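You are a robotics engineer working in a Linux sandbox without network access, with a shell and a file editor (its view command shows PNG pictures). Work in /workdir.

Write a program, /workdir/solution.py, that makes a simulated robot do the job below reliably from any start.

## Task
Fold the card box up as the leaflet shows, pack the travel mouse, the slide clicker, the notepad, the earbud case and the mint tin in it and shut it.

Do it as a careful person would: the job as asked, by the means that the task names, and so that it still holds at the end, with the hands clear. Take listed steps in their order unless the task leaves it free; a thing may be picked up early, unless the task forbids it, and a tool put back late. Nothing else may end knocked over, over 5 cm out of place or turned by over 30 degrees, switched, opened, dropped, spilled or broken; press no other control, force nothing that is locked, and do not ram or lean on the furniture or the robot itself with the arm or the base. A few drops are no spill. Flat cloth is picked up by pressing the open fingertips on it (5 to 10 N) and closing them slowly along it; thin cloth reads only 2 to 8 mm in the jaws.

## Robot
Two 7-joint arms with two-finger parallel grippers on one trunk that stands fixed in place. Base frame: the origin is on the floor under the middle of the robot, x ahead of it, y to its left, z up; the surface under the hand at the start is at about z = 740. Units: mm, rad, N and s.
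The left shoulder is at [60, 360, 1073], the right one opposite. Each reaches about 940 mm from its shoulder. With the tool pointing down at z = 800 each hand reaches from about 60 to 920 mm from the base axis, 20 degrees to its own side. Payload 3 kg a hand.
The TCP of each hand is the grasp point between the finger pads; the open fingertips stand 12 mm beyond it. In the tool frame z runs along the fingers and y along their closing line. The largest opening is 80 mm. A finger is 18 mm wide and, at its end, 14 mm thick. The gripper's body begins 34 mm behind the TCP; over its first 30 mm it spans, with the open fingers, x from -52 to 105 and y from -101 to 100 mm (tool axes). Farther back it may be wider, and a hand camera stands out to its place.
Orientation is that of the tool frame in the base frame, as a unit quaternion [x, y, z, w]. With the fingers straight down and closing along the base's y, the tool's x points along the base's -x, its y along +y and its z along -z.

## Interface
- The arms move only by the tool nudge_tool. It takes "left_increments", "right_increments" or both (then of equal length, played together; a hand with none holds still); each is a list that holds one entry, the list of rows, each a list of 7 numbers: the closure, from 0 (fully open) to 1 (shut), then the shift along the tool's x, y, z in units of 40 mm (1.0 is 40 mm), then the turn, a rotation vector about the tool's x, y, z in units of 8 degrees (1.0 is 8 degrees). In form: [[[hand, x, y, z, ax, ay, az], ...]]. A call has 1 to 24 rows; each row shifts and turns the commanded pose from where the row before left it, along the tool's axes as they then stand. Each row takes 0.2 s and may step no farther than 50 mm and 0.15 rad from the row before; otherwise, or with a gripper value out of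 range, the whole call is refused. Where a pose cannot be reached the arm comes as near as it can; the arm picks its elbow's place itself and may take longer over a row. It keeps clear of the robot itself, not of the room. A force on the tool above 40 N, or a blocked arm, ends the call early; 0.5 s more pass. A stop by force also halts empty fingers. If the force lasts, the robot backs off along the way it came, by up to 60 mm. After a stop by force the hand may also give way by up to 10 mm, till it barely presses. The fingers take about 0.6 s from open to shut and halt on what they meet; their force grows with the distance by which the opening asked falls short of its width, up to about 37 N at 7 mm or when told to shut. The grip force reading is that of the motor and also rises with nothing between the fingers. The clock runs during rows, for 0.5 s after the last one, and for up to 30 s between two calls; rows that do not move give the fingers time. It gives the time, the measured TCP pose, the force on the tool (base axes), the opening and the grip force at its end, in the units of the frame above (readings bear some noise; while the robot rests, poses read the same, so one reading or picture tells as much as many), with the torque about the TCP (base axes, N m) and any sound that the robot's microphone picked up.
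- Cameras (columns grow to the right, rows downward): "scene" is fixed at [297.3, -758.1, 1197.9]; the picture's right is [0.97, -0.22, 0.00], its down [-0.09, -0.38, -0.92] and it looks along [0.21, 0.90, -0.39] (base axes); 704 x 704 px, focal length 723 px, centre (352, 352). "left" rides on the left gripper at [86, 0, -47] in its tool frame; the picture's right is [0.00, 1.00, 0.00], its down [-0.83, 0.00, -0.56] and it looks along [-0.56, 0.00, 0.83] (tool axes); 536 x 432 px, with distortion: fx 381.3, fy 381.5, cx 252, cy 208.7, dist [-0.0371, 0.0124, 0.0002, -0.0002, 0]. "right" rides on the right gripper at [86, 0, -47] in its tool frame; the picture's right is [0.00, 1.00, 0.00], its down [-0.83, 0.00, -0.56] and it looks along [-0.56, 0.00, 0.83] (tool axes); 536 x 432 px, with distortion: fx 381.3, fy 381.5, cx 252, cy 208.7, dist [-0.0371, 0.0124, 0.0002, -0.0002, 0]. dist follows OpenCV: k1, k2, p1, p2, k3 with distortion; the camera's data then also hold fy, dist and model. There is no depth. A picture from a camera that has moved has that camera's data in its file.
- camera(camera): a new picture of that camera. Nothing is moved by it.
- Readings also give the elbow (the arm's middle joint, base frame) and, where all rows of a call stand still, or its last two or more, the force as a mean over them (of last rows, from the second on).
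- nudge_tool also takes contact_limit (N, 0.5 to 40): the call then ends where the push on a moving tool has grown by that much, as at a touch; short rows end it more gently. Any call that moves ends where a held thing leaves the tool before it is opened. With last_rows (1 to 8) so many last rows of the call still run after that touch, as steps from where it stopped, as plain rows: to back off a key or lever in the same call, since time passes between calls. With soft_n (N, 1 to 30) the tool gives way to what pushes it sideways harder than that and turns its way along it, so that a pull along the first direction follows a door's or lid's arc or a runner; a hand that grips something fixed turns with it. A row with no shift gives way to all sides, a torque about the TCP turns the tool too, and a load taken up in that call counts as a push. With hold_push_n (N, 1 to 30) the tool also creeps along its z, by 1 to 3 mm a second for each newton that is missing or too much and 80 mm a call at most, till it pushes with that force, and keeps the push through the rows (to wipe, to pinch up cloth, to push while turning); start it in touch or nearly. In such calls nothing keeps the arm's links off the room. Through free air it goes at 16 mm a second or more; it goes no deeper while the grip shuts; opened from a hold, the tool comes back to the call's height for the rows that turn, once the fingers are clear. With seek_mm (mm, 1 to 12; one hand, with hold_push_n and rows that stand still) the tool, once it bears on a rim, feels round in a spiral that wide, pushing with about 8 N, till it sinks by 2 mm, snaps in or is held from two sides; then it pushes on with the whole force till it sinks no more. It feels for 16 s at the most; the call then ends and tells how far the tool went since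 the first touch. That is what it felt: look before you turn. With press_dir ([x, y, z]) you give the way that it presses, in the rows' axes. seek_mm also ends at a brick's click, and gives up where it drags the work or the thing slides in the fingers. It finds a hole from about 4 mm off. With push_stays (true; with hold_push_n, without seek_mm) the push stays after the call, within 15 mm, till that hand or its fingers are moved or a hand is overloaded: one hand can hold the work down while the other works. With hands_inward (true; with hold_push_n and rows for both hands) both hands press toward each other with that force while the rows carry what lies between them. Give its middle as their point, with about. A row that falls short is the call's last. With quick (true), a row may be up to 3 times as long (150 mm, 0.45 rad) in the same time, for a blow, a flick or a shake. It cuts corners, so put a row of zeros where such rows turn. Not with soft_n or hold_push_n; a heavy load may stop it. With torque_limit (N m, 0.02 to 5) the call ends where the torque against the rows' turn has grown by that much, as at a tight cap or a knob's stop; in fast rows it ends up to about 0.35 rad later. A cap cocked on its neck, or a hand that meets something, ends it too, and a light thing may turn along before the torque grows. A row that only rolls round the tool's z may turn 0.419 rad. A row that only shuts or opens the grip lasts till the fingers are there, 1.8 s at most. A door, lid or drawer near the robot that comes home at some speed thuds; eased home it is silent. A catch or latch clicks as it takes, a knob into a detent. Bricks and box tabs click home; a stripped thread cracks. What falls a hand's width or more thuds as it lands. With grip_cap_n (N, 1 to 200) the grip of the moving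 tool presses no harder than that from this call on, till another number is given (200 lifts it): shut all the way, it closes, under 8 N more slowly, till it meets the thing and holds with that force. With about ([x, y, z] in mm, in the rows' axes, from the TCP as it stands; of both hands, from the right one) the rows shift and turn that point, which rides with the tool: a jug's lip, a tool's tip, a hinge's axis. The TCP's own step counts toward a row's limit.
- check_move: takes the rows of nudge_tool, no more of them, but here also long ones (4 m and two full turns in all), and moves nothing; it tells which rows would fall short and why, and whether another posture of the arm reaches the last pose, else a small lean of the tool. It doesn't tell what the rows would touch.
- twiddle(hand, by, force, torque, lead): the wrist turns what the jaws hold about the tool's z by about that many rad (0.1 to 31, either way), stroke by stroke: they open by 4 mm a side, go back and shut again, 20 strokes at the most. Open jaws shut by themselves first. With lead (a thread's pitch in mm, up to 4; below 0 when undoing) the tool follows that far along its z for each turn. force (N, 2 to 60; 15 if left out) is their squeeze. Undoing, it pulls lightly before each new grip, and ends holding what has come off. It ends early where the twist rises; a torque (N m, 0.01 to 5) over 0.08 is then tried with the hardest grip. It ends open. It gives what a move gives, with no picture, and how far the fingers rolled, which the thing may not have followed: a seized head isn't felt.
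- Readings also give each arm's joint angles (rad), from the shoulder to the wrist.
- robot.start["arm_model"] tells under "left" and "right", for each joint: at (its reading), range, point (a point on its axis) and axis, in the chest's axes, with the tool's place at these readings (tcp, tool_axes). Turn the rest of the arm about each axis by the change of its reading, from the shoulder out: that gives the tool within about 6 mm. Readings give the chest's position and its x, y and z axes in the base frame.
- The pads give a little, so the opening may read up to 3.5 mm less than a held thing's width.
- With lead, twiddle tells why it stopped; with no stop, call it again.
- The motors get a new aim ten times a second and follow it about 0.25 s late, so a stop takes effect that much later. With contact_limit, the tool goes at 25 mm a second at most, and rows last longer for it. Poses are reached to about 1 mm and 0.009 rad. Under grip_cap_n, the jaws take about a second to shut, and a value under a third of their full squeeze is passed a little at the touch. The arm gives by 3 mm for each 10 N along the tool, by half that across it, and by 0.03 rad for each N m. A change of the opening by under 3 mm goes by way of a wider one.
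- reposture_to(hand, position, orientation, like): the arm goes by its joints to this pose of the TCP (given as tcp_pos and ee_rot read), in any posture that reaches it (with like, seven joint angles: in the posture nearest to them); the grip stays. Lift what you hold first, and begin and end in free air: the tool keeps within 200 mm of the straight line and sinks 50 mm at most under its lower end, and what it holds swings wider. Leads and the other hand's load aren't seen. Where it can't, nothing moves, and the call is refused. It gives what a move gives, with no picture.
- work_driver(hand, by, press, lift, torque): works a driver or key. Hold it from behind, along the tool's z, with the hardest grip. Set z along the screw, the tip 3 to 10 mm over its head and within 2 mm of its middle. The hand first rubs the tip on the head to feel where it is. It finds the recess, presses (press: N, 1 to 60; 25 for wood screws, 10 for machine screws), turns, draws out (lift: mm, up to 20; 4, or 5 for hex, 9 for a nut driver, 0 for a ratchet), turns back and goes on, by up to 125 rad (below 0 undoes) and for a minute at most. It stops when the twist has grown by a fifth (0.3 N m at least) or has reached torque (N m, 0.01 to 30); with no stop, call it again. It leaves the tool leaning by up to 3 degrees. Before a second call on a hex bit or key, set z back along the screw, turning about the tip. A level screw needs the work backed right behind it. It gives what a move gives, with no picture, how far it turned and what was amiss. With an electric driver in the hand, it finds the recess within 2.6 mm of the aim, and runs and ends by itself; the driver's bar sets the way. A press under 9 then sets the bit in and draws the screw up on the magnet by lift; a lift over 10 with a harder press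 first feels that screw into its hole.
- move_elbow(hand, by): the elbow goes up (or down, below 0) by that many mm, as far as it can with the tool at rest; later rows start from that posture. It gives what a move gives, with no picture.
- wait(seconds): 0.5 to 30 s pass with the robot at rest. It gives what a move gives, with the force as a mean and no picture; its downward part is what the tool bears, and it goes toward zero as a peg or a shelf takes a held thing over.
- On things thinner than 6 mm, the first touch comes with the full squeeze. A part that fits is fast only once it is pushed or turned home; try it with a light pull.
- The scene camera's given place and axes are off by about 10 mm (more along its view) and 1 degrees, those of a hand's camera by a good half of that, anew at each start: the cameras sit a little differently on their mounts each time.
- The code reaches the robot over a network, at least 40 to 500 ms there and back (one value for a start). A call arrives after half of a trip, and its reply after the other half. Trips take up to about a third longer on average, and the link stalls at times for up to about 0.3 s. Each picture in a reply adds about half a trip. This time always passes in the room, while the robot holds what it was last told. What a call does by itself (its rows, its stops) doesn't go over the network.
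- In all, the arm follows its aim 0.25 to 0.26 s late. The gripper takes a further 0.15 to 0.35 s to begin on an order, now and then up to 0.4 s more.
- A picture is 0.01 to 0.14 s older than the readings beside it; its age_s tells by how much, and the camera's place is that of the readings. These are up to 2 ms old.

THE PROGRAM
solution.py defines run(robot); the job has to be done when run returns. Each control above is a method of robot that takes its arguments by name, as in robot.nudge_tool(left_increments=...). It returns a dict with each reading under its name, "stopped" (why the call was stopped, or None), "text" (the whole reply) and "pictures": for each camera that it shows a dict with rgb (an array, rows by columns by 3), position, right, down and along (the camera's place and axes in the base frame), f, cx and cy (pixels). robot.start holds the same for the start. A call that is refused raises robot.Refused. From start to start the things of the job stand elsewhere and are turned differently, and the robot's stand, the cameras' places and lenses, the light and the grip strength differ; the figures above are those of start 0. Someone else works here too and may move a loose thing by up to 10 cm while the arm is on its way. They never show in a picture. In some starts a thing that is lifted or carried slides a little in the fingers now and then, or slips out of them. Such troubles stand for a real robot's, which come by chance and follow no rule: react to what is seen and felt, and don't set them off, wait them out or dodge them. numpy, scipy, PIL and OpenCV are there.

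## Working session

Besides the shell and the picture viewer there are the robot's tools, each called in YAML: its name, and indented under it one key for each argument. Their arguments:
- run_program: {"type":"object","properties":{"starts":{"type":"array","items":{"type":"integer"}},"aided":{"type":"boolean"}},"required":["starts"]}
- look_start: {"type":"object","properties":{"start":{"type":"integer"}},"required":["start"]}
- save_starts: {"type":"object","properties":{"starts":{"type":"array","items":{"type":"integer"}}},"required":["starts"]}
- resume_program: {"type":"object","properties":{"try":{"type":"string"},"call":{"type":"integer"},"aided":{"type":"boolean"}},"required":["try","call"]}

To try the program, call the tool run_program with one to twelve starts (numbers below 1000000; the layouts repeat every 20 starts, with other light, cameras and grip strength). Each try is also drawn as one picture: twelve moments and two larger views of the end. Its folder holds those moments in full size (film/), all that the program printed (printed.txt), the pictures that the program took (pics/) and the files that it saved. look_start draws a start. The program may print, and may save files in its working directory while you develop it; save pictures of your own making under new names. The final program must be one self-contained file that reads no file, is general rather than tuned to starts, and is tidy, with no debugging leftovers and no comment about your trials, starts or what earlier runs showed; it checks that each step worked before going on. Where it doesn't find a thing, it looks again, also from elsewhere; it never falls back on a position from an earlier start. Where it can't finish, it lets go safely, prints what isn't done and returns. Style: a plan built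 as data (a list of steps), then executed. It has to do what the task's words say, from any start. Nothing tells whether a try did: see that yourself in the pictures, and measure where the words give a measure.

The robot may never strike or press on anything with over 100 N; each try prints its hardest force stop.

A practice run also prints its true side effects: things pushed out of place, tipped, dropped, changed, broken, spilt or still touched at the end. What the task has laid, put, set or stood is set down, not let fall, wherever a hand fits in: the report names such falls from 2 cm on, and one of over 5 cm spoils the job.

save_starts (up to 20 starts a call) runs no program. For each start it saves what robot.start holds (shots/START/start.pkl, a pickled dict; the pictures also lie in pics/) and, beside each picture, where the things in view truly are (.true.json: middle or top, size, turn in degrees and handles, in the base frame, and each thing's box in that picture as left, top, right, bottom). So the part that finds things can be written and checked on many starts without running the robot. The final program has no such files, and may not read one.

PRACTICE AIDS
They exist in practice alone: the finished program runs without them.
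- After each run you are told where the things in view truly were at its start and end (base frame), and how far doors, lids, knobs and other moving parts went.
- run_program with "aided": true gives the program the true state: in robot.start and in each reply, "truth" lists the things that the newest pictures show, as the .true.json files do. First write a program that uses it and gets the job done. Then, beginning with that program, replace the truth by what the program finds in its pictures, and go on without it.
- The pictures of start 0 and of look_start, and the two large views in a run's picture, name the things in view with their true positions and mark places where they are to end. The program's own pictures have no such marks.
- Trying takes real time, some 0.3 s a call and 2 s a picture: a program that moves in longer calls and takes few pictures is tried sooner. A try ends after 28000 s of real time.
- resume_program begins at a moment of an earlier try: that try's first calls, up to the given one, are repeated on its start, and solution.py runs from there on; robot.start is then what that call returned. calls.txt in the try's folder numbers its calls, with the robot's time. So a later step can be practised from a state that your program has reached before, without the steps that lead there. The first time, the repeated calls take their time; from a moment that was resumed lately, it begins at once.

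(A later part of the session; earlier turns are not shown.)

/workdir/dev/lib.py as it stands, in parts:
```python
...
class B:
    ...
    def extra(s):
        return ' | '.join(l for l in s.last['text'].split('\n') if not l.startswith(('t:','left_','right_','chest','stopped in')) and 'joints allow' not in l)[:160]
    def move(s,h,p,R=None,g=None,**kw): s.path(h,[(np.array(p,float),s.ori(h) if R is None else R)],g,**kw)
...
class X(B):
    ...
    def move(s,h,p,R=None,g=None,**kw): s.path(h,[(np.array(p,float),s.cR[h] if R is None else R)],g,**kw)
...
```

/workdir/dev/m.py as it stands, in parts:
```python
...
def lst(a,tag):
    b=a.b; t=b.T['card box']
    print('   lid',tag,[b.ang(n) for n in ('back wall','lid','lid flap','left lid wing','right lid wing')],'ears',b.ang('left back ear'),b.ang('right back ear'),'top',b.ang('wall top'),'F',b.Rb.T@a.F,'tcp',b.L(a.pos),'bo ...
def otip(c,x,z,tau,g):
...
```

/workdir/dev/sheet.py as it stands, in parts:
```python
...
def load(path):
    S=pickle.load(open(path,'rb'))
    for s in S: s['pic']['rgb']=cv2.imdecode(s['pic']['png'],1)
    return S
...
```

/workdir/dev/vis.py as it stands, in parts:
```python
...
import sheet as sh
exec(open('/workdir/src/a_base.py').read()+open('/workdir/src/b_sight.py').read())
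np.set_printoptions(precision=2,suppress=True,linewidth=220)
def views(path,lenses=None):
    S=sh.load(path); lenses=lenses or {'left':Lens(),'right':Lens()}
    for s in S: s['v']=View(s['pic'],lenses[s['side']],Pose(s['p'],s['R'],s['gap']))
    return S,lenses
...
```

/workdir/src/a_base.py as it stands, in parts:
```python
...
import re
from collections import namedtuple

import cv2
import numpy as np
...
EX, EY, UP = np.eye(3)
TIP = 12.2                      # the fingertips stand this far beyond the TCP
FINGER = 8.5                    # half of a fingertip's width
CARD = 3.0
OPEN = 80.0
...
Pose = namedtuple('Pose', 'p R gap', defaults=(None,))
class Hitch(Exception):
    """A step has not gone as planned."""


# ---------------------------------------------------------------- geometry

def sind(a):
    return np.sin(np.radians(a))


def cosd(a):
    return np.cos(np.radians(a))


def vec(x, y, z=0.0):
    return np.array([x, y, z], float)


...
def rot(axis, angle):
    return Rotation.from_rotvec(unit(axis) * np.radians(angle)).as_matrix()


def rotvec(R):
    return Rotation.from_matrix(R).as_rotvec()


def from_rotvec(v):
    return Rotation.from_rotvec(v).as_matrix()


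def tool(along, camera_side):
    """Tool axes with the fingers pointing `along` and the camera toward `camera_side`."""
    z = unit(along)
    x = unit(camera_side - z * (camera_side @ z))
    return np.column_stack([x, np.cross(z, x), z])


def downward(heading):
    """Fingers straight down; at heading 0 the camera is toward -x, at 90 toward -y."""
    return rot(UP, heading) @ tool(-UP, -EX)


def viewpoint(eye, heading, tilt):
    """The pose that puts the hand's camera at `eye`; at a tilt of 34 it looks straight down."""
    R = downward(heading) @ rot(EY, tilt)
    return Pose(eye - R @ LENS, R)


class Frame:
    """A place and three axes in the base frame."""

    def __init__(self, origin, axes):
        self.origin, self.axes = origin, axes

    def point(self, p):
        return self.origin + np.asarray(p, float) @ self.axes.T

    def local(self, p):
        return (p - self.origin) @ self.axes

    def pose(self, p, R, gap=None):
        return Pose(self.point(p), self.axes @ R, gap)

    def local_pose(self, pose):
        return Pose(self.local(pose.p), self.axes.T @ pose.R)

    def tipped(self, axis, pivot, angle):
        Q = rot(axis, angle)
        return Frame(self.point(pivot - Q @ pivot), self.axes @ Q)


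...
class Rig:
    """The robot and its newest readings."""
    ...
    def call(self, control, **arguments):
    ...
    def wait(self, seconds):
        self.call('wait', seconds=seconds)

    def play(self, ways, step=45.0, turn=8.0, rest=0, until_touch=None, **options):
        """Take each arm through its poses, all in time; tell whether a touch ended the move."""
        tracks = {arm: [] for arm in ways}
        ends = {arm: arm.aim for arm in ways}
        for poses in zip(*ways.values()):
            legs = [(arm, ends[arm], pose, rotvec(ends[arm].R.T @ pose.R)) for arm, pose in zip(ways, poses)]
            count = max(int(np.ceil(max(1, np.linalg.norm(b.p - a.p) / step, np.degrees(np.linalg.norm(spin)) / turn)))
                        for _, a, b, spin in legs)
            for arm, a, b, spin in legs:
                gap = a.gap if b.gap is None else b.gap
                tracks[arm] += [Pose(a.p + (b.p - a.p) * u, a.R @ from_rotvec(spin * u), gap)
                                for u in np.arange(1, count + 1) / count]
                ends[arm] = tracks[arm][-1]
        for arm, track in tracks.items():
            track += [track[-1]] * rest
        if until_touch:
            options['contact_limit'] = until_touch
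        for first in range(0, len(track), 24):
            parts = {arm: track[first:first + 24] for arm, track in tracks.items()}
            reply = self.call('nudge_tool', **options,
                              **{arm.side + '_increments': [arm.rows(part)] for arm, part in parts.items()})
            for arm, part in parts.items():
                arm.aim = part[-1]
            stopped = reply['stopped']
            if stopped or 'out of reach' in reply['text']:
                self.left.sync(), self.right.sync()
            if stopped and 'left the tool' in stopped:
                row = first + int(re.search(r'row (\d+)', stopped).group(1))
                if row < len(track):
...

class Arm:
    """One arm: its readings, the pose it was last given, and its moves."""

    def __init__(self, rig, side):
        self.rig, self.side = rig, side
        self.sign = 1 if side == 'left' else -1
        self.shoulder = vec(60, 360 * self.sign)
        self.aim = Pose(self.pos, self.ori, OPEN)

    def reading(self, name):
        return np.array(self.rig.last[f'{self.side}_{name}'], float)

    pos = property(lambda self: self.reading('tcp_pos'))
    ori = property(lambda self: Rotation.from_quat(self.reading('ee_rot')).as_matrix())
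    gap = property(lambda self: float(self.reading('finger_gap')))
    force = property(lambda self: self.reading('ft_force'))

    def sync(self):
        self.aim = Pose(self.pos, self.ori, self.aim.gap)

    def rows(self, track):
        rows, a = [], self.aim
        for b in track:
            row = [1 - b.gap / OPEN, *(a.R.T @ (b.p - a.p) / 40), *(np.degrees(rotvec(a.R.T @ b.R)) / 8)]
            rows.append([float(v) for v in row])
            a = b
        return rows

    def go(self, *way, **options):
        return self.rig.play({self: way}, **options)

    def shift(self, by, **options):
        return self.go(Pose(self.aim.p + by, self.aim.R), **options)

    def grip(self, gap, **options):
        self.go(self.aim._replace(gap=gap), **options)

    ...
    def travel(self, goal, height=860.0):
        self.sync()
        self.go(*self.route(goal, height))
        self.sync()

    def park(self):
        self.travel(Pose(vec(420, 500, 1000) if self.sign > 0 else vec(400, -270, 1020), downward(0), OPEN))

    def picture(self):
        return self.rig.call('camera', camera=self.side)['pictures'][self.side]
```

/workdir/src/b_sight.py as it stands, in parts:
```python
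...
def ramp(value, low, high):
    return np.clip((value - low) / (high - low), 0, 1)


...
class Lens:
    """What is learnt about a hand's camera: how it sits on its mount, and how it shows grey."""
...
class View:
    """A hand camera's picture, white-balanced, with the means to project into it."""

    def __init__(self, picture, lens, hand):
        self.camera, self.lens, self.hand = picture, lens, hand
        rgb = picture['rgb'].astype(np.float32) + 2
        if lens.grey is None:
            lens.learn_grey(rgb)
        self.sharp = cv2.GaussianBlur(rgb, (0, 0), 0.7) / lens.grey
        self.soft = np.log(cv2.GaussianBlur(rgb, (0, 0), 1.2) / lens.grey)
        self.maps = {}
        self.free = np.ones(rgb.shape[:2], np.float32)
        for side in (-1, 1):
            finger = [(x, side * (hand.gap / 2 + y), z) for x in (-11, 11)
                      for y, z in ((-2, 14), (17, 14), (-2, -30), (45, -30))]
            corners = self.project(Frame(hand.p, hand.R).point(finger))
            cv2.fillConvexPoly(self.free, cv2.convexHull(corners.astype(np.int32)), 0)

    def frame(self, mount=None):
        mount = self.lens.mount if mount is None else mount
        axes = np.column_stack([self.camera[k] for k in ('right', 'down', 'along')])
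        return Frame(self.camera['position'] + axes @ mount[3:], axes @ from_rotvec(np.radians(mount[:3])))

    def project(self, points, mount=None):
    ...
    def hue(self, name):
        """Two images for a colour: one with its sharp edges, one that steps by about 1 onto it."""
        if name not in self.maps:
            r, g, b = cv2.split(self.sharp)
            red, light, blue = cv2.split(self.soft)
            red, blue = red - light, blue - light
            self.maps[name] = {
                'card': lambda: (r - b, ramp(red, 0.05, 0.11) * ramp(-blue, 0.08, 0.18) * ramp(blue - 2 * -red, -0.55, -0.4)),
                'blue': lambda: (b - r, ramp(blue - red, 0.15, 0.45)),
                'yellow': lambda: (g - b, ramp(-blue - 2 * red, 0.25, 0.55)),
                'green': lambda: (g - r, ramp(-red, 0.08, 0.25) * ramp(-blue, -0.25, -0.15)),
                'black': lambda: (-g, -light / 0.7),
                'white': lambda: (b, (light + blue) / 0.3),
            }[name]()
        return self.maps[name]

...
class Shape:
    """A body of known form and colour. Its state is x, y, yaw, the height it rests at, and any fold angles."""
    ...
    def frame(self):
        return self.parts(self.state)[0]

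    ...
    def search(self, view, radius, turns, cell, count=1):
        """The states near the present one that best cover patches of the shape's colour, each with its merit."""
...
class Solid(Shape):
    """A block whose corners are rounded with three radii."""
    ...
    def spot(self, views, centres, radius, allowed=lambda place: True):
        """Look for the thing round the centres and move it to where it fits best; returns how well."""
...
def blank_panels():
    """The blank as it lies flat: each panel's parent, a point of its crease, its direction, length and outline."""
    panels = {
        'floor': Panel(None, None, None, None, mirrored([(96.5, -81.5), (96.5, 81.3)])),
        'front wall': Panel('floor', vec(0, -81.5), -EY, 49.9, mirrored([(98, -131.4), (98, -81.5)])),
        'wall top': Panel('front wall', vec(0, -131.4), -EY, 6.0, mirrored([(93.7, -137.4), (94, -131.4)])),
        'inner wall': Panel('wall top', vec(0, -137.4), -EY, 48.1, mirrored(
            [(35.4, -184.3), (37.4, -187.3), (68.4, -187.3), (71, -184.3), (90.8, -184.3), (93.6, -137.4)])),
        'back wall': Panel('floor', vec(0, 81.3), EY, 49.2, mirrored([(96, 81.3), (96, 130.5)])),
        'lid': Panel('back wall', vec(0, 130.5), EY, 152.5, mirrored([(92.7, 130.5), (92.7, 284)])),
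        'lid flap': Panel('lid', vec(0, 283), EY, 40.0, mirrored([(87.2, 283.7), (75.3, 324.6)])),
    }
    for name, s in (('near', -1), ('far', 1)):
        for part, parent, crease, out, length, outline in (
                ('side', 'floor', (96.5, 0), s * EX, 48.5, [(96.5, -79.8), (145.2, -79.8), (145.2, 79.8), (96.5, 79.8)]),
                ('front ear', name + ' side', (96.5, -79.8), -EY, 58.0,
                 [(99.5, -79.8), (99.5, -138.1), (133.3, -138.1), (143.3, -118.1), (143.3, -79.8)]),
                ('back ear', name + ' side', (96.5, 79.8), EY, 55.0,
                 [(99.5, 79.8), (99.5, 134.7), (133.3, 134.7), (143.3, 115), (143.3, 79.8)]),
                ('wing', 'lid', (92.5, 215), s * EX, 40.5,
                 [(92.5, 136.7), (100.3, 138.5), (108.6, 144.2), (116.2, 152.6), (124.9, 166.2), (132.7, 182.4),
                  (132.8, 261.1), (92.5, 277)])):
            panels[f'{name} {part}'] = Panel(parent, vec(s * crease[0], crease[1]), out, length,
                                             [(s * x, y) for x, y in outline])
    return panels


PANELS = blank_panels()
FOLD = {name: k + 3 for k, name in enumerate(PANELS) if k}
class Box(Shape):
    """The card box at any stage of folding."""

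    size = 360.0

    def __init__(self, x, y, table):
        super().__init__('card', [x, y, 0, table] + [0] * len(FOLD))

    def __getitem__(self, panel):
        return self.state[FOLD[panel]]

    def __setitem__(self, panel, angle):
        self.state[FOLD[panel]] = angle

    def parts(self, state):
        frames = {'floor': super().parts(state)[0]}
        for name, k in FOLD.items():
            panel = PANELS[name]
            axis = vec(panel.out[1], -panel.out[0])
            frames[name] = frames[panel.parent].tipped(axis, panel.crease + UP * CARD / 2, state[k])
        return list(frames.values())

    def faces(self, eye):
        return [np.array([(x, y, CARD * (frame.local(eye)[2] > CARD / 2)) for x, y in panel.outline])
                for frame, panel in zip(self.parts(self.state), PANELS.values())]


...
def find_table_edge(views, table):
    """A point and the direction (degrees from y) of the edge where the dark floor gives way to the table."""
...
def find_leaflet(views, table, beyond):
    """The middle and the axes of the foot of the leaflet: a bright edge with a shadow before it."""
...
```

```bash
cd /workdir; grep -h "out of reach\|stopped in row" runs/*/printed.txt | sed 's/err \[.*//' | cut -c1-260 | sort | uniq -c | sort -rn | awk 'NR<=40' | cut -c1-250 | grep -v "changed by as m" | head -14; head -5 runs/052_start9/calls.txt | cut -c1-200; ls runs/052_start9; grep -h "push" runs/042*/printed.txt | cut -c1-150
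```

```text
     12 left 
      7 right 
      3   ! left stopped in row 2 (left hand): the force on the tool passed its limit a  
      2   ! right stopped in row 3 (right hand): the held thing left the tool; the comma  
      2   ! left stopped in row 7 (left hand): the force on the tool passed its limit a  
      2   ! left stopped in row 3 (left hand): the force on the tool passed its limit a  
      2   ! left stopped in row 1 (left hand): the force on the tool passed its limit a  
      1 stopped in row 3 (left hand): the force on the tool passed its limit at 40 N (the readings are from after the stop); the commanded pose is now the measured one
      1 right hand out of reach, approached as far as the arm can: row 12 (row 12: the arm is stretched; short by 35.0 mm and 0.105 rad)
      1 right hand out of reach, approached as far as the arm can: row 1 (row 1: the arm is stretched; short by 10.0 mm and 0.122 rad)
      1 right at [99.   5.1 36.4] 
      1 right at [98.3 -1.8 23.8] 
      1 right at [89.7 -5.4 63.8] 
      1 right at [87.9 -3.3 73.9] 
1 0.1 s camera
2 1.9 s nudge_tool
3 2.1 s camera
4 3.8 s nudge_tool
5 4.0 s camera
calls.txt
film
film.png
pics
printed.txt
shots.pkl
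solution.py
   push 90 89.8 F [-0.3  1.   0.2] tcp [ 1.9 11.  41.3] piv [0. 0. 2.] lid 0.3 0.1
   push 120 123.0 F [-0.1  2.3  1.9] tcp [ 1.9 -3.4 35.4] piv [-1.  0.  1.] lid -0.0 0.1
   push 145 150.4 F [0.2 2.6 2.5] tcp [  2.1 -12.1  27.5] piv [-1.  0.  1.] lid -0.0 0.1
   push 160 168.0 F [0.8 3.1 2.4] tcp [  1.5 -16.3  20.7] piv [-1.  0.  1.] lid -0.0 0.2
   push held 168.4 F [0.1 2.2 2.8] tcp [  1.6 -16.3  20.5] piv [-1.  0.  1.] lid -0.0 0.2
   push SET 97.5 F [0.  0.2 0.2] tcp [ 1.  20.6 42.7] piv [-1.  1.  2.] lid 0.0 0.2
   push 90 97.5 F [0.1 0.1 0.2] tcp [-0.3 10.9 41.1] piv [-1.  1.  2.] lid -0.0 0.2
   push 120 122.3 F [-0.1  1.2  0.9] tcp [ 0.7 -2.7 35.4] piv [-1.  0.  1.] lid -0.0 0.2
   push 145 151.7 F [-0.4  1.5  1.5] tcp [  0.5 -12.5  26.9] piv [0. 0. 1.] lid -0.0 0.1
   push 170 172.0 F [0.4 3.9 8.1] tcp [  0.5 -16.1  18.7] piv [-1.  0.  1.] lid -0.0 0.1
   push held 172.0 F [0.2 3.7 8. ] tcp [  0.5 -16.2  18.7] piv [-1.  0.  1.] lid -0.0 0.1
   push SET 102.2 F [ 0.1  0.  -0.3] tcp [ 0.8 21.1 43.9] piv [-1.  1.  1.] lid -0.0 0.1
```

```bash
cd /workdir; python3 - <<'E'
s=open('src/a_base.py').read()
a=s.index("    def play(self, ways"); b=s.index("class Arm:")
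s=s[:a]+'''    def play(self, ways, step=45.0, turn=8.0, rest=0, **options):
        """Take each arm through its poses, all in time; tell whether a touch ended the move."""
        tracks = {arm: [] for arm in ways}
        for poses in zip(*ways.values()):
            starts = [track[-1] if track else arm.aim for arm, track in tracks.items()]
            spins = [rotvec(a.R.T @ b.R) for a, b in zip(starts, poses)]
            count = int(np.ceil(max(max(1, np.linalg.norm(b.p - a.p) / step, np.degrees(np.linalg.norm(spin)) / turn)
                                    for a, b, spin in zip(starts, poses, spins))))
            for track, a, b, spin in zip(tracks.values(), starts, poses, spins):
                track += [Pose(a.p + (b.p - a.p) * u, a.R @ from_rotvec(spin * u), a.gap if b.gap is None else b.gap)
                          for u in np.arange(1, count + 1) / count]
        for track in tracks.values():
            track += [track[-1]] * rest
        for first in range(0, len(track), 24):
            parts = {arm: track[first:first + 24] for arm, track in tracks.items()}
            reply = self.call('nudge_tool', **options,
                              **{arm.side + '_increments': [arm.rows(part)] for arm, part in parts.items()})
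            for arm, part in parts.items():
                arm.aim = part[-1]
            stopped, short = reply['stopped'], re.search(r'out of reach.*?row (\\d+)', reply['text'])
            if not stopped and not short:
                continue
            idle = {arm: arm.aim for arm in (self.left, self.right) if arm not in ways and stopped}
            for arm in (*ways, *idle):
                arm.sync()
            if stopped and 'left the tool' not in stopped:
                if 'contact_limit' in options:
                    return True
                raise Hitch(stopped)
            row = first + int((re.search(r'row (\\d+)', stopped) if stopped else short).group(1))
            if row >= len(track) and not stopped:
                if max(np.linalg.norm(arm.pos - track[-1].p) for arm, track in tracks.items()) > 4:
                    raise OutOfReach('a pose is out of reach')
                return False
            ways = {arm: track[min(row, len(track) - 1):] for arm, track in tracks.items()}
            ways.update({arm: [aim] * max(len(track) - row, 1) for arm, aim in idle.items()
                         if np.linalg.norm(aim.p - arm.pos) > 3})
            return self.play(ways, step, turn, **options)
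        return False


'''+s[b:]
s=s.replace('''    """A step has not gone as planned."""
''','''    """A step has not gone as planned."""


class OutOfReach(Hitch):
    """An arm has fallen short of a pose."""
''')
s=s.replace('''    def park(self):
        self.travel(Pose(vec(420, 500, 1000) if self.sign > 0 else vec(400, -270, 1020), downward(0), OPEN))
''','''    def press(self, force, depth):
        """Push down with about that force, going no more than `depth` lower."""
        floor = self.aim.p[2] - depth
        while self.force[2] < force - 2 and self.aim.p[2] > floor:
            self.shift(-UP * np.clip((force - self.force[2]) / 3.5, 1, 6), step=2, rest=3)
''')
s=s.replace('''    force = property(lambda self: self.reading('ft_force'))
''','''    force = property(lambda self: self.reading('ft_force'))
''')
open('src/a_base.py','w').write(s)

s=open('src/b_sight.py').read()
s=s.replace('''    def __init__(self, picture, lens, hand):
        self.camera, self.lens, self.hand = picture, lens, hand
''','''    def __init__(self, picture, lens, hand, other_hand):
        self.camera, self.lens = picture, lens
''')
s=s.replace('''            corners = self.project(Frame(hand.p, hand.R).point(finger))
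            cv2.fillConvexPoly(self.free, cv2.convexHull(corners.astype(np.int32)), 0)
''','''            self.hide(Frame(hand.p, hand.R).point(finger))
        for low, high in hand_blocks(other_hand.gap):
            self.hide(Frame(other_hand.p, other_hand.R).point(list(product(*zip(low - 4, high + 4)))))

    def hide(self, corners):
        """Leave out the part of the picture that a body with these corners covers."""
        if self.frame().local(corners)[:, 2].min() > 5:
            cv2.fillConvexPoly(self.free, cv2.convexHull(self.project(corners).astype(np.int32)), 0)
''')
s=s.replace("'black': lambda: (-g, -light / 0.7),","'black': lambda: (-g, -light / 0.7 - ramp(np.hypot(red, blue), 0.25, 0.5)),")
open('src/b_sight.py','w').write(s)

s=open('src/a_base.py').read()
s=s.replace("from collections import namedtuple\n","from collections import namedtuple\nfrom itertools import product\n")
s=s.replace('''class Frame:
''','''def hand_blocks(gap):
    """Blocks that enclose the fingers, the gripper, its camera and the wrist: low and high corners in the tool frame."""
    half = gap / 2
    return np.array([((-9, half, -10), (9, half + 18, TIP)), ((-9, -half - 18, -10), (9, -half, TIP)),
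                     ((-11, -half - 27, -34), (11, half + 27, -10)), ((-32, -102, -105), (32, 102, -34)),
                     ((-52, -30, -125), (108, 30, -34)), ((-46, -46, -260), (46, 46, -105))])


class Frame:
''')
open('src/a_base.py','w').write(s)
E
cat > src/c_job.py <<'E'


# ---------------------------------------------------------------- the job

Thing = namedtuple('Thing', 'colour extent radii')      # it is gripped across its first extent
THINGS = {
    'travel mouse': Thing('blue', (54, 89, 28), (25, 36, 14)),
    'slide clicker': Thing('black', (32, 100, 18), (5, 5, 5)),
    'notepad': Thing('yellow', (50, 50, 20), (1, 1, 1)),
    'earbud case': Thing('white', (44, 56, 22), (8, 8, 8)),
    'mint tin': Thing('green', (60, 42, 19), (4, 4, 4)),
}
ROLLS = [Thing(colour, (52, 52, 164), (26, 26, 2)) for colour in ('blue', 'black', 'green')]
HIGH = 945.0                    # a hand at this height clears the rolls and the half-open lid
PARKED = {'left': vec(420, 520, 1010), 'right': vec(400, -270, 1020)}


class Job:
    """The arms, and what is known of the table and of all that is on it."""

    def __init__(self, robot):
        self.rig = Rig(robot)
        self.left, self.right = self.rig.left, self.rig.right
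        self.lenses = {'left': Lens(), 'right': Lens()}
        self.table = 740.0
        self.box = self.edge = self.leaflet = None
        self.things, self.rolls, self.packed = {}, [], []
        self.blank_views = []

    def other(self, arm):
        return self.left if arm is self.right else self.right

    def park(self, arm):
        if np.linalg.norm(arm.pos - PARKED[arm.side]) > 20:
            arm.travel(Pose(PARKED[arm.side], downward(0), OPEN), HIGH)

    def view(self, arm):
        hand, other_hand = (Pose(a.pos, a.ori, a.gap) for a in (arm, self.other(arm)))
        return View(arm.picture(), self.lenses[arm.side], hand, other_hand)

    def view_from(self, arm, eye, heading=0, tilt=34):
        """A view from `eye`, or from as near to it as the arm comes."""
        with suppress(OutOfReach):
            arm.travel(viewpoint(eye, heading, tilt)._replace(gap=OPEN), HIGH)
        return self.view(arm)

    def fit_box(self, views, folds=()):
        """Fit the box to the views, with the named folds left open; tell whether it was found."""
        spread = np.r_[15, 15, 5, 0, np.full(len(FOLD), 2.0)]
        spread[[FOLD[name] for name in folds]] = 25
        expected = self.box.state.copy()
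        for widely in (False, True):
            if widely:
                self.box.state = self.box.search(views[0], 150, np.arange(-40, 41, 4.0), 5.0)[0][1]
            fit = self.box.fit(views, spread)
            if fit.share > 0.7 and np.all(fit.doubt[:3] < (1, 1, 0.5)):
                return True
            self.box.state = expected.copy()
        return False

    def see_box(self, *folds):
        """Look at the box with the left hand's camera, if need be from several places."""
        if self.right.pos[2] < HIGH or self.right.pos[1] > -200:
            self.park(self.right)
        middle = self.box.frame.point([0, 60, 0])
        for offset, heading, tilt in ((vec(-25, 0, 370), 0, 30), (vec(0, 120, 400), -90, 20), (vec(-40, 40, 470), 0, 30)):
            if self.fit_box([self.view_from(self.left, middle + offset, heading, tilt)], folds):
                return
        raise Hitch('the box is not where or as it should be')

    def loose_things(self):
        return {name: solid for name, solid in self.things.items() if name not in self.packed}

    def is_free(self, name, place):
        """Whether the thing could lie at this place: on the table and not in a roll."""
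        return (self.edge.local(vec(*place))[0] > 0
                and all(np.linalg.norm(place - roll.state[:2]) > 38 for roll in self.rolls))

    def see_things(self):
        """Find the things that are still to be packed, with the right hand's camera."""
        best = dict.fromkeys(name for name in THINGS if name not in self.packed)
        for out, y, height in ((200, -150, 400), (200, -330, 400), (310, -230, 380), (110, -230, 380), (200, -30, 460)):
            eye = self.edge.point([out, y, height])
            view = self.view_from(self.right, eye)
            for name, found in best.items():
                solid = Solid(*THINGS[name], self.table)
                share = solid.spot([view], [eye], 270, lambda place: self.is_free(name, place))
                if share > (found or 0.7):
                    best[name], self.things[name] = share, solid
            if all(best.values()):
                return
        raise Hitch('not found: ' + ', '.join(name for name, found in best.items() if not found))

    def free_from(self):
        """The y beyond which no loose thing lies."""
        return max((solid.frame.point(solid.points)[:, 1].max() for solid in self.loose_things().values()), default=0.0)

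    def station(self, out, clear):
        """A place for the box (x, y, yaw): that far from the table's edge, and `clear` beyond the loose things."""
        x, y, _ = self.edge.point([out, self.free_from() + clear, 0])
        return vec(x, y, np.degrees(np.arctan2(self.edge.axes[1, 0], self.edge.axes[0, 0])))

    def work_station(self, clear):
        """A station at which the whole box is on the table and both hands reach all round it."""
        return self.station(max(126, 425 - self.edge.origin[0]), clear)

    def is_at(self, station, within=6.0):
        return np.all(np.abs(self.box.state[:3] - station) < (within, 3 * within, 3))


def survey(job):
    """Find the table's edge, the blank, the leaflet and the rolls, and learn how the cameras sit."""
    right_view = job.view_from(job.right, vec(440, -170, 1200))
    for eye in (vec(440, 250, 1200), vec(520, 150, 1250), vec(420, 380, 1200)):
        left_view = job.view_from(job.left, eye)
        job.box = Box(eye[0] + 50, eye[1] - 50, job.table)
        merit, job.box.state = job.box.search(left_view, 250, np.arange(-60, 61, 4.0), 5.0)[0]
        if merit > 1.0:
            break
    else:
        raise Hitch('the blank was not found')
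    job.park(job.right)
    middle = job.box.frame.point([0, 60, 0])
    left_views = [job.view_from(job.left, middle + offset, heading, tilt) for offset, heading, tilt in (
        (vec(-20, -90, 320), 65, 15), (vec(-150, 30, 250), 0, 5), (vec(0, 130, 320), -90, 15))]
    job.park(job.left)
    right_views = [job.view_from(job.right, middle + offset, heading, tilt) for offset, heading, tilt in (
        (vec(70, -220, 270), 160, 10), (vec(0, -260, 300), 90, 12), (vec(0, -420, 270), 90, 0), (vec(-130, -200, 270), 15, 5))]
    job.blank_views = [left_view, *left_views, *right_views, right_view]
    spread = np.r_[20, 20, 5, 4, np.zeros(len(FOLD))]
    if job.box.fit(job.blank_views, spread, (30, 20, 12, 8, 5, 4, 3, 3), calibrate=True).share < 0.75:
        raise Hitch('the blank was not made out')
    job.table = job.box.state[3]
    job.edge = find_table_edge([left_view, right_view], job.table)
    job.leaflet = find_leaflet([left_view, right_view, *left_views], job.table, job.edge.origin[0] + 270)
    job.rolls = []
    view = job.view_from(job.right, job.edge.point([200, -330, 460]))
    for thing in ROLLS:
        roll = Solid(*thing, job.table)
        tiles = [job.edge.point([out, y, 0]) for out in range(60, 400, 80) for y in range(-540, -190, 80)]
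        if roll.spot([view], tiles, 42) > 0.5:
            job.rolls.append(roll)
    job.see_things()
E
cat > src/d_fold.py <<'E'


# ---------------------------------------------------------------- moving the box

def fingertips(job, arm, Y, height):
    """The pose with both open fingertips at that height over the box's middle line."""
    return job.box.frame.pose(vec(0, Y, height + TIP), downward(-90 * arm.sign), OPEN)


def pin(job, arm, Y, height=CARD):
    """Hold the box down with the open fingertips."""
    arm.travel(fingertips(job, arm, Y, height + 25), HIGH)
    arm.go(fingertips(job, arm, Y, height + 3))
    arm.go(fingertips(job, arm, Y, height - 9), step=2.5, rest=2)
    if arm.force[2] < 6:
        raise Hitch('the fingertips have not met the card')


def carry(job, station, *arms):
    """Move the box along the table with the hands that hold it."""
    grasps = {arm: job.box.frame.local_pose(arm.aim) for arm in arms}
    start, ways = job.box.state[:3].copy(), {arm: [] for arm in arms}
    for share in (0.05, 0.2, 0.5, 0.8, 0.95, 1):
        job.box.state[:3] = start + (station - start) * share
        for arm, grasp in grasps.items():
            ways[arm].append(job.box.frame.pose(*grasp))
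    job.rig.play(ways, step=12, turn=3, rest=1)


def tip(job, arm, axis, pivot, *angles):
    """Tip the box, which this hand holds level, about a line; returns the frame of the tipped box."""
    grasp = job.box.frame.local_pose(arm.aim)
    frames = [job.box.frame.tipped(axis, pivot, angle) for angle in angles]
    arm.go(*(frame.pose(*grasp) for frame in frames), step=15, turn=4, rest=1)
    return frames[-1]


def hold_wall(job, arm, name):
    """Pinch a standing wall from above."""
    place, heading, height = {'near side': ((-96.5, -30), 90, 41), 'far side': ((96.5, 25), -90, 41),
                              'front wall': ((0, -78.5), 0, 38)}[name]
    pose = job.box.frame.pose(vec(*place, height), downward(heading), 40)
    arm.travel(pose._replace(p=pose.p + UP * 45), HIGH)
    arm.go(pose, step=15)
    arm.grip(0, grip_cap_n=20 if name == 'front wall' else 200)
    if not 1.2 < arm.gap < 13:
        raise Hitch(f'the {name} is not between the fingers')


def let_go(arm, gap=40.0):
    arm.grip(gap, grip_cap_n=200)
    arm.shift(-arm.aim.R[:, 2] * 45)


def slide_blank(job):
    """Draw the flat blank square to the table's edge, till its near side overhangs it."""
    arms, spots = (job.left, job.right), (200, -110)
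    for _ in range(3):
        job.see_box()
        if job.is_at(job.station(112, 200), 4):
            return
        for arm, Y in zip(arms, spots):
            arm.travel(fingertips(job, arm, Y, 25), HIGH)
        job.rig.play({arm: [fingertips(job, arm, Y, 10)] for arm, Y in zip(arms, spots)})
        job.rig.play({arm: [fingertips(job, arm, Y, -3)] for arm, Y in zip(arms, spots)}, step=2.5, rest=3)
        for arm in arms:
            arm.press(10, 8)
        if job.blank_views:
            gauge_table(job, np.mean([arm.pos[2] for arm in arms]) - TIP - CARD + 0.3)
        x, y, yaw = job.box.state[:3]
        aside = job.station(112, 214)
        if y < aside[1]:
            carry(job, vec(x - 8, aside[1], yaw), *arms)
        carry(job, vec(aside[0], job.box.state[1], aside[2]), *arms)
        carry(job, job.station(112, 200), *arms)
        job.rig.play({arm: [Pose(arm.aim.p + UP * 40, arm.aim.R)] for arm in arms})
    raise Hitch('the blank does not follow the fingertips')


def gauge_table(job, height):
    """Take the table's height as felt, and fit the cameras' mounts again."""
    job.table = height
    for shape in (job.box, *job.things.values(), *job.rolls):
        shape.state[3] = height
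    job.edge.origin[2] = job.leaflet.origin[2] = height
    blank = Box(0, 0, height)
    blank.state[:3] = job.blank_place
    blank.fit(job.blank_views, np.r_[20, 20, 5, 0, np.zeros(len(FOLD))], (6, 4, 3), calibrate=True)
    job.blank_views = []


# ---------------------------------------------------------------- flaps

HANDLES = {                     # where a flap's crease is worked, and the side to which the camera is turned
    'near side': (vec(-96.5, -30), -EY), 'far side': (vec(96.5, 10), EY),
    'front wall': (vec(0, -81.5), -EX), 'inner wall': (vec(15, -137.4), -EX),
    'near wing': (vec(-92.5, 215), EY), 'far wing': (vec(92.5, 215), EY), 'lid flap': (vec(0, 283), -EX),
}


class Crease:
    """Poses at a flap, by their place out from its crease and up, and by the hand's lean toward the box."""

    def __init__(self, frame, name):
        self.frame, self.name = frame, name
        self.hinge, self.camera_side = HANDLES[name]
        self.out, self.length = PANELS[name].out, PANELS[name].length

    def at(self, out, up, lean, gap=None):
        R = rot(np.cross(self.out, UP), lean) @ tool(-UP, self.camera_side)
        return self.frame.pose(self.hinge + self.out * out + UP * up, R, gap)

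    def on(self, radius, angle, push=0):
        """The jaws round the flap, that far from the crease, with the flap at that angle."""
        return self.at(radius * cosd(angle), CARD / 2 + radius * sind(angle) - push, angle - 90)

    def ledge(self, out, up, lean, gap):
        """The top of the outer finger's pad at this place."""
        return self.at(out - cosd(lean) * gap / 2 + 6 * sind(lean), up - sind(lean) * gap / 2 - 6 * cosd(lean), lean, gap)

    def hook(self, arm, low, high, lean, gap):
        """Bring the top of the outer pad under the flap's edge, and lift it."""
        beside, under = self.length + 14, self.length - 9
        arm.travel(self.ledge(beside, low + 60, lean, gap), HIGH)
        arm.go(self.ledge(beside, low, lean, gap), step=15)
        arm.go(self.ledge(under, low, lean, gap), self.ledge(under, high, lean, gap), step=8)

    def clasp(self, arm):
        arm.grip(0, grip_cap_n=200)
        if not 1.2 < arm.gap < 6:
            raise Hitch(f'the {self.name} is not between the fingers')

    def seat(self, arm):
        """Lower the held flap till its crease bears on the table; returns the height of the TCP over the crease."""
        if not arm.shift(-UP * 45, step=5, contact_limit=7):
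            raise Hitch(f'the {self.name} has not come down on the table')
        return self.frame.local(arm.pos)[2] - CARD / 2


def stand_flap(job, arm, name, lean, station=None):
    """Set down the flap that the hand holds, turn it upright, take the box to a station, and let go."""
    crease = Crease(job.box.frame, name)
    radius = crease.seat(arm) / cosd(lean)
    offset = (crease.frame.local(arm.pos) - crease.hinge) @ crease.out + radius * sind(lean)
    job.box.state[:2] += (crease.frame.axes @ crease.out)[:2] * offset
    crease.frame = job.box.frame
    arm.go(*(crease.on(radius, angle, 3) for angle in np.linspace(90 + lean, 94, 4)), rest=6)
    arm.go(crease.on(radius, 90, -1))
    if station is not None:
        carry(job, station, arm)
    let_go(arm, 50)
    job.box[name] = 50
    job.box.state[:2] -= (job.box.frame.axes @ crease.out)[:2] * 10
    job.see_box(name)
    if job.box[name] < 30:
        raise Hitch(f'the {name} has not stayed up')


def lift_near_side(job):
    """Take the near side by its edge, where it overhangs the table, and stand it up."""
    slide_blank(job)
    job.park(job.left)
    crease = Crease(job.box.frame, 'near side')
    crease.hook(job.right, -2.5, 36, -17, OPEN)
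    crease.clasp(job.right)
    stand_flap(job, job.right, 'near side', -17, job.work_station(200) - EX * 10)


def lift_far_side(job):
    """Tip the box over the table's edge by its near side, so that the left hand gets under the far side."""
    job.park(job.left)
    hold_wall(job, job.right, 'near side')
    carry(job, job.station(62, 200), job.right)
    tip(job, job.right, EY, vec(-62, 0), -4, -8, -11.5)
    crease = Crease(job.box.frame, 'far side')
    crease.hook(job.left, 26, 36, -17, 60)
    job.right.grip(70)
    crease.clasp(job.left)
    job.right.shift(-job.right.aim.R[:, 2] * 45)
    job.park(job.right)
    stand_flap(job, job.left, 'far side', -17, job.work_station(200) + EX * 10)


def bend(job, arm, name, top):
    """Push a raised flap over to that angle with the sides of both fingertips, and let it back."""
    panel, radius = PANELS[name], 30
    hinge = panel.crease + EY * {'near side': -10, 'far side': 35}.get(name, 0)

    def corner(out, up):
        return job.box.frame.pose(hinge + panel.out * (out + FINGER) + UP * (up + TIP), downward(0), 50)

    def against(angle):
        return corner(radius * cosd(angle) + CARD / 2 * sind(angle), CARD / 2 * (1 - cosd(angle)) + radius * sind(angle))

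    outside = panel.length * max(cosd(job.box[name]), 0) + 12
    arm.travel(corner(outside, 75), HIGH)
    arm.go(corner(outside, 26), step=15)
    arm.go(*(against(angle) for angle in np.linspace(90, top, 9)), step=6, rest=12)
    arm.go(*(against(angle) for angle in np.linspace(top, 90, 7)[1:]), corner(14, 32), corner(14, 80), step=12)


def bend_ear(job, arm, name, top):
    """Sweep an ear round its crease to that angle with the shut fingertips, and let it back."""
    sx, sy = np.sign(PANELS[name].crease[:2])
    hinge, radius, half = vec(sx * 97.5, sy * 79.8), 36, vec(19, FINGER)

    def against(angle, off=0.0, height=28.0):
        along, normal = vec(-sx * sind(angle), sy * cosd(angle)), vec(sx * cosd(angle), sy * sind(angle))
        place = hinge + along * radius + normal * (np.abs(normal) @ half + CARD / 2 + off)
        return job.box.frame.pose(place + UP * (height + TIP), downward(-90 * arm.sign), 0)

    start = min(job.box[name], 90)
    arm.travel(against(start, 10, 75), job.table + 90)
    arm.go(against(start, 10), step=15)
    arm.go(*(against(angle) for angle in np.linspace(start, top, 16)), step=8, rest=12)
    arm.go(*(against(angle) for angle in np.linspace(top, 90, 6)[1:]), against(85, 6), against(85, 6, 75), step=12)


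def set_flap(job, name, side, held_at):
    """Bend a raised flap past its place till it stands square by itself; the other hand holds the box down."""
    arm, top = getattr(job, side), 152
    for _ in range(3):
        job.park(arm)
        pin(job, job.other(arm), *held_at)
        bend(job, arm, name, top)
        job.other(arm).shift(UP * 45)
        job.box[name] = 87
        job.see_box(name)
        if job.box[name] > 80:
            return
        top += 8
    raise Hitch(f'the {name} does not stand square')


def set_ears(job, end, side, held_at):
    """Turn the two ears at one end of the box inward."""
    arm = getattr(job, side)
    names = [f'{flank} {end} ear' for flank in ('far', 'near')]
    job.park(arm)
    pin(job, job.other(arm), *held_at)
    for name in names:
        bend_ear(job, arm, name, 154)
        job.box[name] = 87
    job.other(arm).shift(UP * 45)
    job.see_box()


# ---------------------------------------------------------------- the front

def inner_crease(wall, inner):
    """Where the inner wall's crease is, out from the front crease and up, with both walls at these angles."""
    top = (wall + inner) / 2
    return np.array([49.9 * cosd(wall) + 6 * cosd(top), CARD / 2 + 49.9 * sind(wall) + 6 * sind(top)])


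def lift_front(job):
    """Tip the box by its far side, take the inner wall by its edge and raise the front with it."""
    left, right = job.left, job.right
    job.park(left)
    job.see_things()
    job.park(right)
    hold_wall(job, left, 'far side')
    carry(job, job.station(141, 285), left)
    crease = Crease(tip(job, left, EY, vec(-130, 0), -6, -12, -17), 'inner wall')
    crease.hook(right, -10, 6, -25, 74)
    left.grip(60)
    crease.clasp(right)
    left.shift(UP * 45)
    job.park(left)
    crease.frame = job.box.frame
    right.go(crease.at(0, 50, 0), step=8, turn=4, rest=1)
    radius = crease.seat(right) - 3
    carry(job, job.station(122, 155), right)
    job.box['wall top'], job.box['inner wall'] = 22, 66
    pin(job, left, 200)
    crease = Crease(job.box.frame, 'front wall')
    crease.hinge = crease.hinge + EX * crease.frame.local(right.pos)[0]

    def held(wall, inner, push=0):
        out, up = inner_crease(wall, inner) + radius * np.array([cosd(inner), sind(inner)])
        return crease.at(out, up - push, inner - 90)

    right.go(*(held(wall, 90 + max(wall - 20, 0) / 2, 2) for wall in (10, 20, 30, 40, 50, 60, 70, 80, 88, 96)), rest=14)
    right.go(*(held(*angles) for angles in ((80, 120), (70, 112), (60, 104), (52, 96))), rest=1)
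    let_go(right, 30)
    left.shift(UP * 45)
    job.box['front wall'], job.box['wall top'], job.box['inner wall'] = 50, 11, 33
    job.see_box('front wall', 'inner wall')
    if job.box['front wall'] < 30:
        raise Hitch('the front wall has not stayed up')


def roll_front(job):
    """Roll the inner wall over the front ears and down into the box, and press its tabs home."""
    left, right = job.left, job.right
    pin(job, left, 200)
    crease = Crease(job.box.frame, 'front wall')

    def rolling(wall, inner, lean, gap=None, off=0, lift=0):
        """The inner fingertip on the inner wall's back; with no gap given, the outer one at the front wall."""
        off += CARD / 2 + max(0, 14 * sind(180 + lean - inner))
        touch = inner_crease(wall, inner) + np.array([[cosd(inner), sind(inner)], [sind(inner), -cosd(inner)]]) @ (32, off)
        gap = gap or (2.5 - touch[0]) / cosd(lean)
        out, up = touch + np.array([[cosd(lean), -sind(lean)], [sind(lean), cosd(lean)]]) @ (gap / 2, TIP)
        return crease.at(out, up + lift, lean, gap)

    right.travel(rolling(50, 95, -10, 62, 14, 45), HIGH)
    right.go(rolling(50, 95, -10, 62, 14), step=15)
    right.go(*(rolling(*angles, 62) for angles in
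               ((50, 95, -10), (61, 115, -15), (72, 135, -20), (82, 155, -25), (85, 168, -25))), step=10, rest=1)
    for inner, lean in ((180, -25), (200, -22), (220, -15), (238, -8), (254, 0)):
        right.go(rolling(90, inner, lean), step=5, rest=2)
    right.go(rolling(90, 270, 0)._replace(gap=0), step=5, rest=3)
    if not 6 < right.gap < 12:
        raise Hitch('the inner wall has not turned down')
    right.grip(0, rest=1, grip_cap_n=10)
    heard = len(job.rig.sounds)
    right.press(35, 34)
    right.grip(36, grip_cap_n=200)
    right.shift(-UP, rest=3)
    right.press(35, 6)
    right.shift(UP * 70)
    left.shift(UP * 45)
    job.box['front wall'] = job.box['wall top'] = job.box['inner wall'] = 90
    for name in ('near side', 'far side', 'near front ear', 'far front ear'):
        job.box[name] = 90
    job.see_box('front wall')
    if job.box['front wall'] < 82:
        raise Hitch('the front wall has sprung back')


# ---------------------------------------------------------------- the lid

def pitch(job, station, angle):
    """Take the box to a station by its front wall and tip its lid up; returns the hand's level pose."""
    job.park(job.left)
    hold_wall(job, job.right, 'front wall')
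    carry(job, station, job.right)
    level = job.right.aim
    tip(job, job.right, EX, vec(0, -83), angle / 2, angle)
    return level


def lift_lid_flap(job, name):
    """Tip the lid up, take one of its wings or its flap by the edge, and stand it up."""
    out = 110 if name == 'far wing' else max(126, 437 - job.edge.origin[0])
    level = pitch(job, job.station(out, 145), 8 if name == 'lid flap' else 11)
    crease = Crease(job.box.frame, name)
    crease.hook(job.left, 25, 34, -20, OPEN)
    job.right.go(level, turn=4, rest=1)
    job.right.grip(70, grip_cap_n=200)
    crease.clasp(job.left)
    job.right.shift(UP * 45)
    stand_flap(job, job.left, name, -20)


def slanted(job, Y, height, tilt):
    """The open fingertips at this place, pointing toward +Y by `tilt`, with the camera on top."""
    along = vec(0, sind(tilt), -cosd(tilt))
    return job.box.frame.pose(vec(0, Y, height) - TIP * along, tool(along, np.sign(tilt) * EY), OPEN)


def behind_lid(job, wall, lid, distance, tilt=60):
    """The open fingertips on the lid's outside, that far from its crease, with the back wall and the lid at these angles."""
    along, inward = vec(0, cosd(wall + lid), sind(wall + lid)), vec(0, -sind(wall + lid), cosd(wall + lid))
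    touch = vec(0, 81.3 + 49.2 * cosd(wall), CARD / 2 + 49.2 * sind(wall)) + along * distance - inward * CARD / 2
    upper = vec(0, -cosd(tilt), sind(tilt))
    _, Y, height = touch - FINGER * np.tanh(8 * inward @ upper) * upper
    return slanted(job, Y, height, -tilt)


def lift_back(job):
    """Get under the lid and raise it with the back wall, so that both stay half up."""
    left, right = job.left, job.right
    level = pitch(job, job.station(max(112, 400 - job.edge.origin[0]), 145), 13)
    left.travel(slanted(job, 345, 100, -60), HIGH)
    left.go(*(slanted(job, *place, -60) for place in ((345, 33), (262, 33), (262, 48))), step=15)
    right.go(level, turn=4, rest=1)
    left.go(*(behind_lid(job, 0.86 * a, 0.14 * a, np.interp(a, (25, 60), (140, 128))) for a in range(25, 106, 10)), step=20, rest=1)
    job.rig.wait(10)
    left.go(*(behind_lid(job, a, 0, 128) for a in (85, 70, 55, 40, 32)), step=20, rest=1)
    left.shift(job.box.frame.axes @ vec(0, 70))
    let_go(right, 36)
    job.box['back wall'] = 40
    job.see_box('back wall')
    if job.box['back wall'] < 25:
        raise Hitch('the back wall has not stayed up')


def on_lid(job, slope, roll, push, distance=3):
    """One fingertip, or with no roll both, on the lid near its crease; the lid is `slope` short of level."""
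    along, inward = vec(0, -cosd(slope), sind(slope)), vec(0, -sind(slope), -cosd(slope))
    place = vec(0, 81.3, 50.7 - push) + along * (distance + 47 * sind(roll)) - inward * (TIP + CARD / 2)
    return job.box.frame.pose(place, tool(inward, rot(inward, roll) @ along), OPEN)


def on_flap(job, slope, angle, distance):
    """The fingertips on the lid's flap, that far from its crease, with the flap at that angle."""
    crease, way = vec(0, 81.3 - 152.5 * cosd(slope), 50.7 + 152.5 * sind(slope)), 180 - slope + angle
    touch = crease + distance * vec(0, cosd(way), sind(way)) + CARD / 2 * vec(0, sind(way), -cosd(way))
    _, Y, height = touch - FINGER * vec(0, cosd(55), sind(55))
    return slanted(job, Y, height, 55)


def shut_lid(job):
    """Swing the lid over, tuck its flap in behind the front wall and press it down."""
    left, right = job.left, job.right
    job.see_box()
    back = job.box['back wall']
    left.travel(slanted(job, 350, 90, -60), HIGH)
    right.travel(slanted(job, -120, 36, 55), HIGH)
    right.go(slanted(job, -88.5, 36, 55), step=10)
    left.go(behind_lid(job, back - 10, 0, 135), step=20)
    left.go(*(behind_lid(job, 0.86 * a, 0.14 * a, np.interp(a, (60, 100), (135, 100))) for a in (45, 60, 75, 90, 100)), step=20, rest=2)
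    left.go(*(behind_lid(job, 90, lid, 110 - lid, 50) for lid in (20, 30, 40)), step=15, rest=2)
    left.go(on_lid(job, 45, 0, 0, 65), on_lid(job, 42, 20, 0, 35), on_lid(job, 38, 40, 0), step=10, rest=2)
    left.go(on_lid(job, 30, 40, 3), on_lid(job, 24, 40, 9), step=4, rest=2)
    right.go(slanted(job, -125, 40, 55), on_flap(job, 24, 40, 33), step=15)
    for slope, angle, distance in ((24, 60, 30), (22, 80, 30), (21, 100, 30), (18, 104, 26), (15, 106, 20), (12.5, 108, 15)):
        job.rig.play({left: [on_lid(job, slope, 40, 9)], right: [on_flap(job, slope, angle, distance)]}, rest=2)
    right.shift(job.box.frame.axes @ vec(0, -30), step=8, rest=2)
    right.shift(job.box.frame.axes @ vec(0, -50, 30))
    for slope in (8, 3, 0, -3):
        left.go(on_lid(job, slope, 40, 9), step=5, rest=3)
    job.rig.wait(3)
    left.shift(UP * 16, step=4)
    left.shift(UP * 100, step=20)
    for name in FOLD:
        job.box[name] = 90
    job.see_box()


def press_front(job):
    """Press along the top of the front wall, so that its tabs sit fully in their slots."""
    job.park(job.left)
    pin(job, job.right, -78.5, 52.5)
    job.right.press(34, 12)
    job.right.shift(UP * 60, step=10)
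E
cat > src/f_plan.py <<'E'


# ---------------------------------------------------------------- the plan

LID, FRONT, WALL_TOP = (185,), (-160,), (-78.5, 52.5)     # where a hand holds the box down

PLAN = [
    ('look over the table', survey),
    ('raise the near side', lift_near_side),
    ('set the near side square', set_flap, 'near side', 'right', LID),
    ('raise the far side', lift_far_side),
    ('set the far side square', set_flap, 'far side', 'left', FRONT),
    ('turn the back ears in', set_ears, 'back', 'left', FRONT),
    ('turn the front ears in', set_ears, 'front', 'right', LID),
    ('raise the front wall', lift_front),
    ('roll the inner wall in', roll_front),
    ('raise the far wing', lift_lid_flap, 'far wing'),
    ('set the far wing square', set_flap, 'far wing', 'left', WALL_TOP),
    ('raise the near wing', lift_lid_flap, 'near wing'),
    ('set the near wing square', set_flap, 'near wing', 'left', WALL_TOP),
    ('raise the flap of the lid', lift_lid_flap, 'lid flap'),
    ('raise the back wall', lift_back),
    ('shut the lid', shut_lid),
    ('press the front home', press_front),
]


def run(robot):
    job = Job(robot)
    for title, action, *arguments in PLAN:
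        action(job, *arguments)
E
echo > src/e_pack.py
python3 - <<'E'
s=open('/workdir/src/a_base.py').read()
s=s.replace("from itertools import product\n","from contextlib import suppress\nfrom itertools import product\n")
open('/workdir/src/a_base.py','w').write(s)
s=open('/workdir/src/c_job.py').read()
s=s.replace("        self.blank_views = []\n","        self.blank_views, self.blank_place = [], None\n")
s=s.replace("    job.table = job.box.state[3]\n","    job.table, job.blank_place = job.box.state[3], job.box.state[:3].copy()\n")
open('/workdir/src/c_job.py','w').write(s)
E
cat > dev/tail.py <<'E'


# ======== DEV
import pickle, base64, time, traceback
np.set_printoptions(precision=1, suppress=True, linewidth=220)
TN={n:'card box '+n.replace('near','left').replace('far','right').replace('wing','lid wing') for n in FOLD}
AB={n:''.join(w[0] for w in n.split()).replace('fw','FW' if n=='front wall' else 'fw') for n in FOLD}
def _dump(o):
    if isinstance(o,(Lens,Frame,Shape)): return ('@',type(o).__name__,_dump(o.__dict__))
    if isinstance(o,dict): return {k:_dump(v) for k,v in o.items()}
    if type(o) is list: return [_dump(v) for v in o]
    return o
def _load(o):
    if type(o) is tuple and len(o)==3 and isinstance(o[0],str) and o[0]=='@':
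        x=object.__new__(globals()[o[1]]); x.__dict__.update(_load(o[2])); return x
    if isinstance(o,dict): return {k:_load(v) for k,v in o.items()}
    if type(o) is list: return [_load(v) for v in o]
    return o
class D: T={}; n=CFG.get('call',0); shots=[]; states={}; step=-1; job=None; line=''; k=0
def _note(r):
    for t in r.get('truth') or []: D.T[t['name']]=t
def _state(job): return dict(job=_dump({k:v for k,v in job.__dict__.items() if k not in ('rig','left','right','blank_views')}),aims=[tuple(a.aim) for a in (job.left,job.right)],call=D.n,T=dict(D.T))
def angles():
    return ' '.join('%s%.0f'%(AB[n],D.T[t]['now']) for n,t in TN.items() if t in D.T and abs(D.T[t]['now'])>2.5)
def where(): 
    f=[x for x in traceback.extract_stack() if x.name not in ('_call','call','play','go','shift','grip','where','travel','press','_fit','fit_box')]
    return '%s:%d'%(f[-1].name,f[-1].lineno)
def tr(tag=''):
    job=D.job; b=D.T.get('card box'); F=job.box.frame
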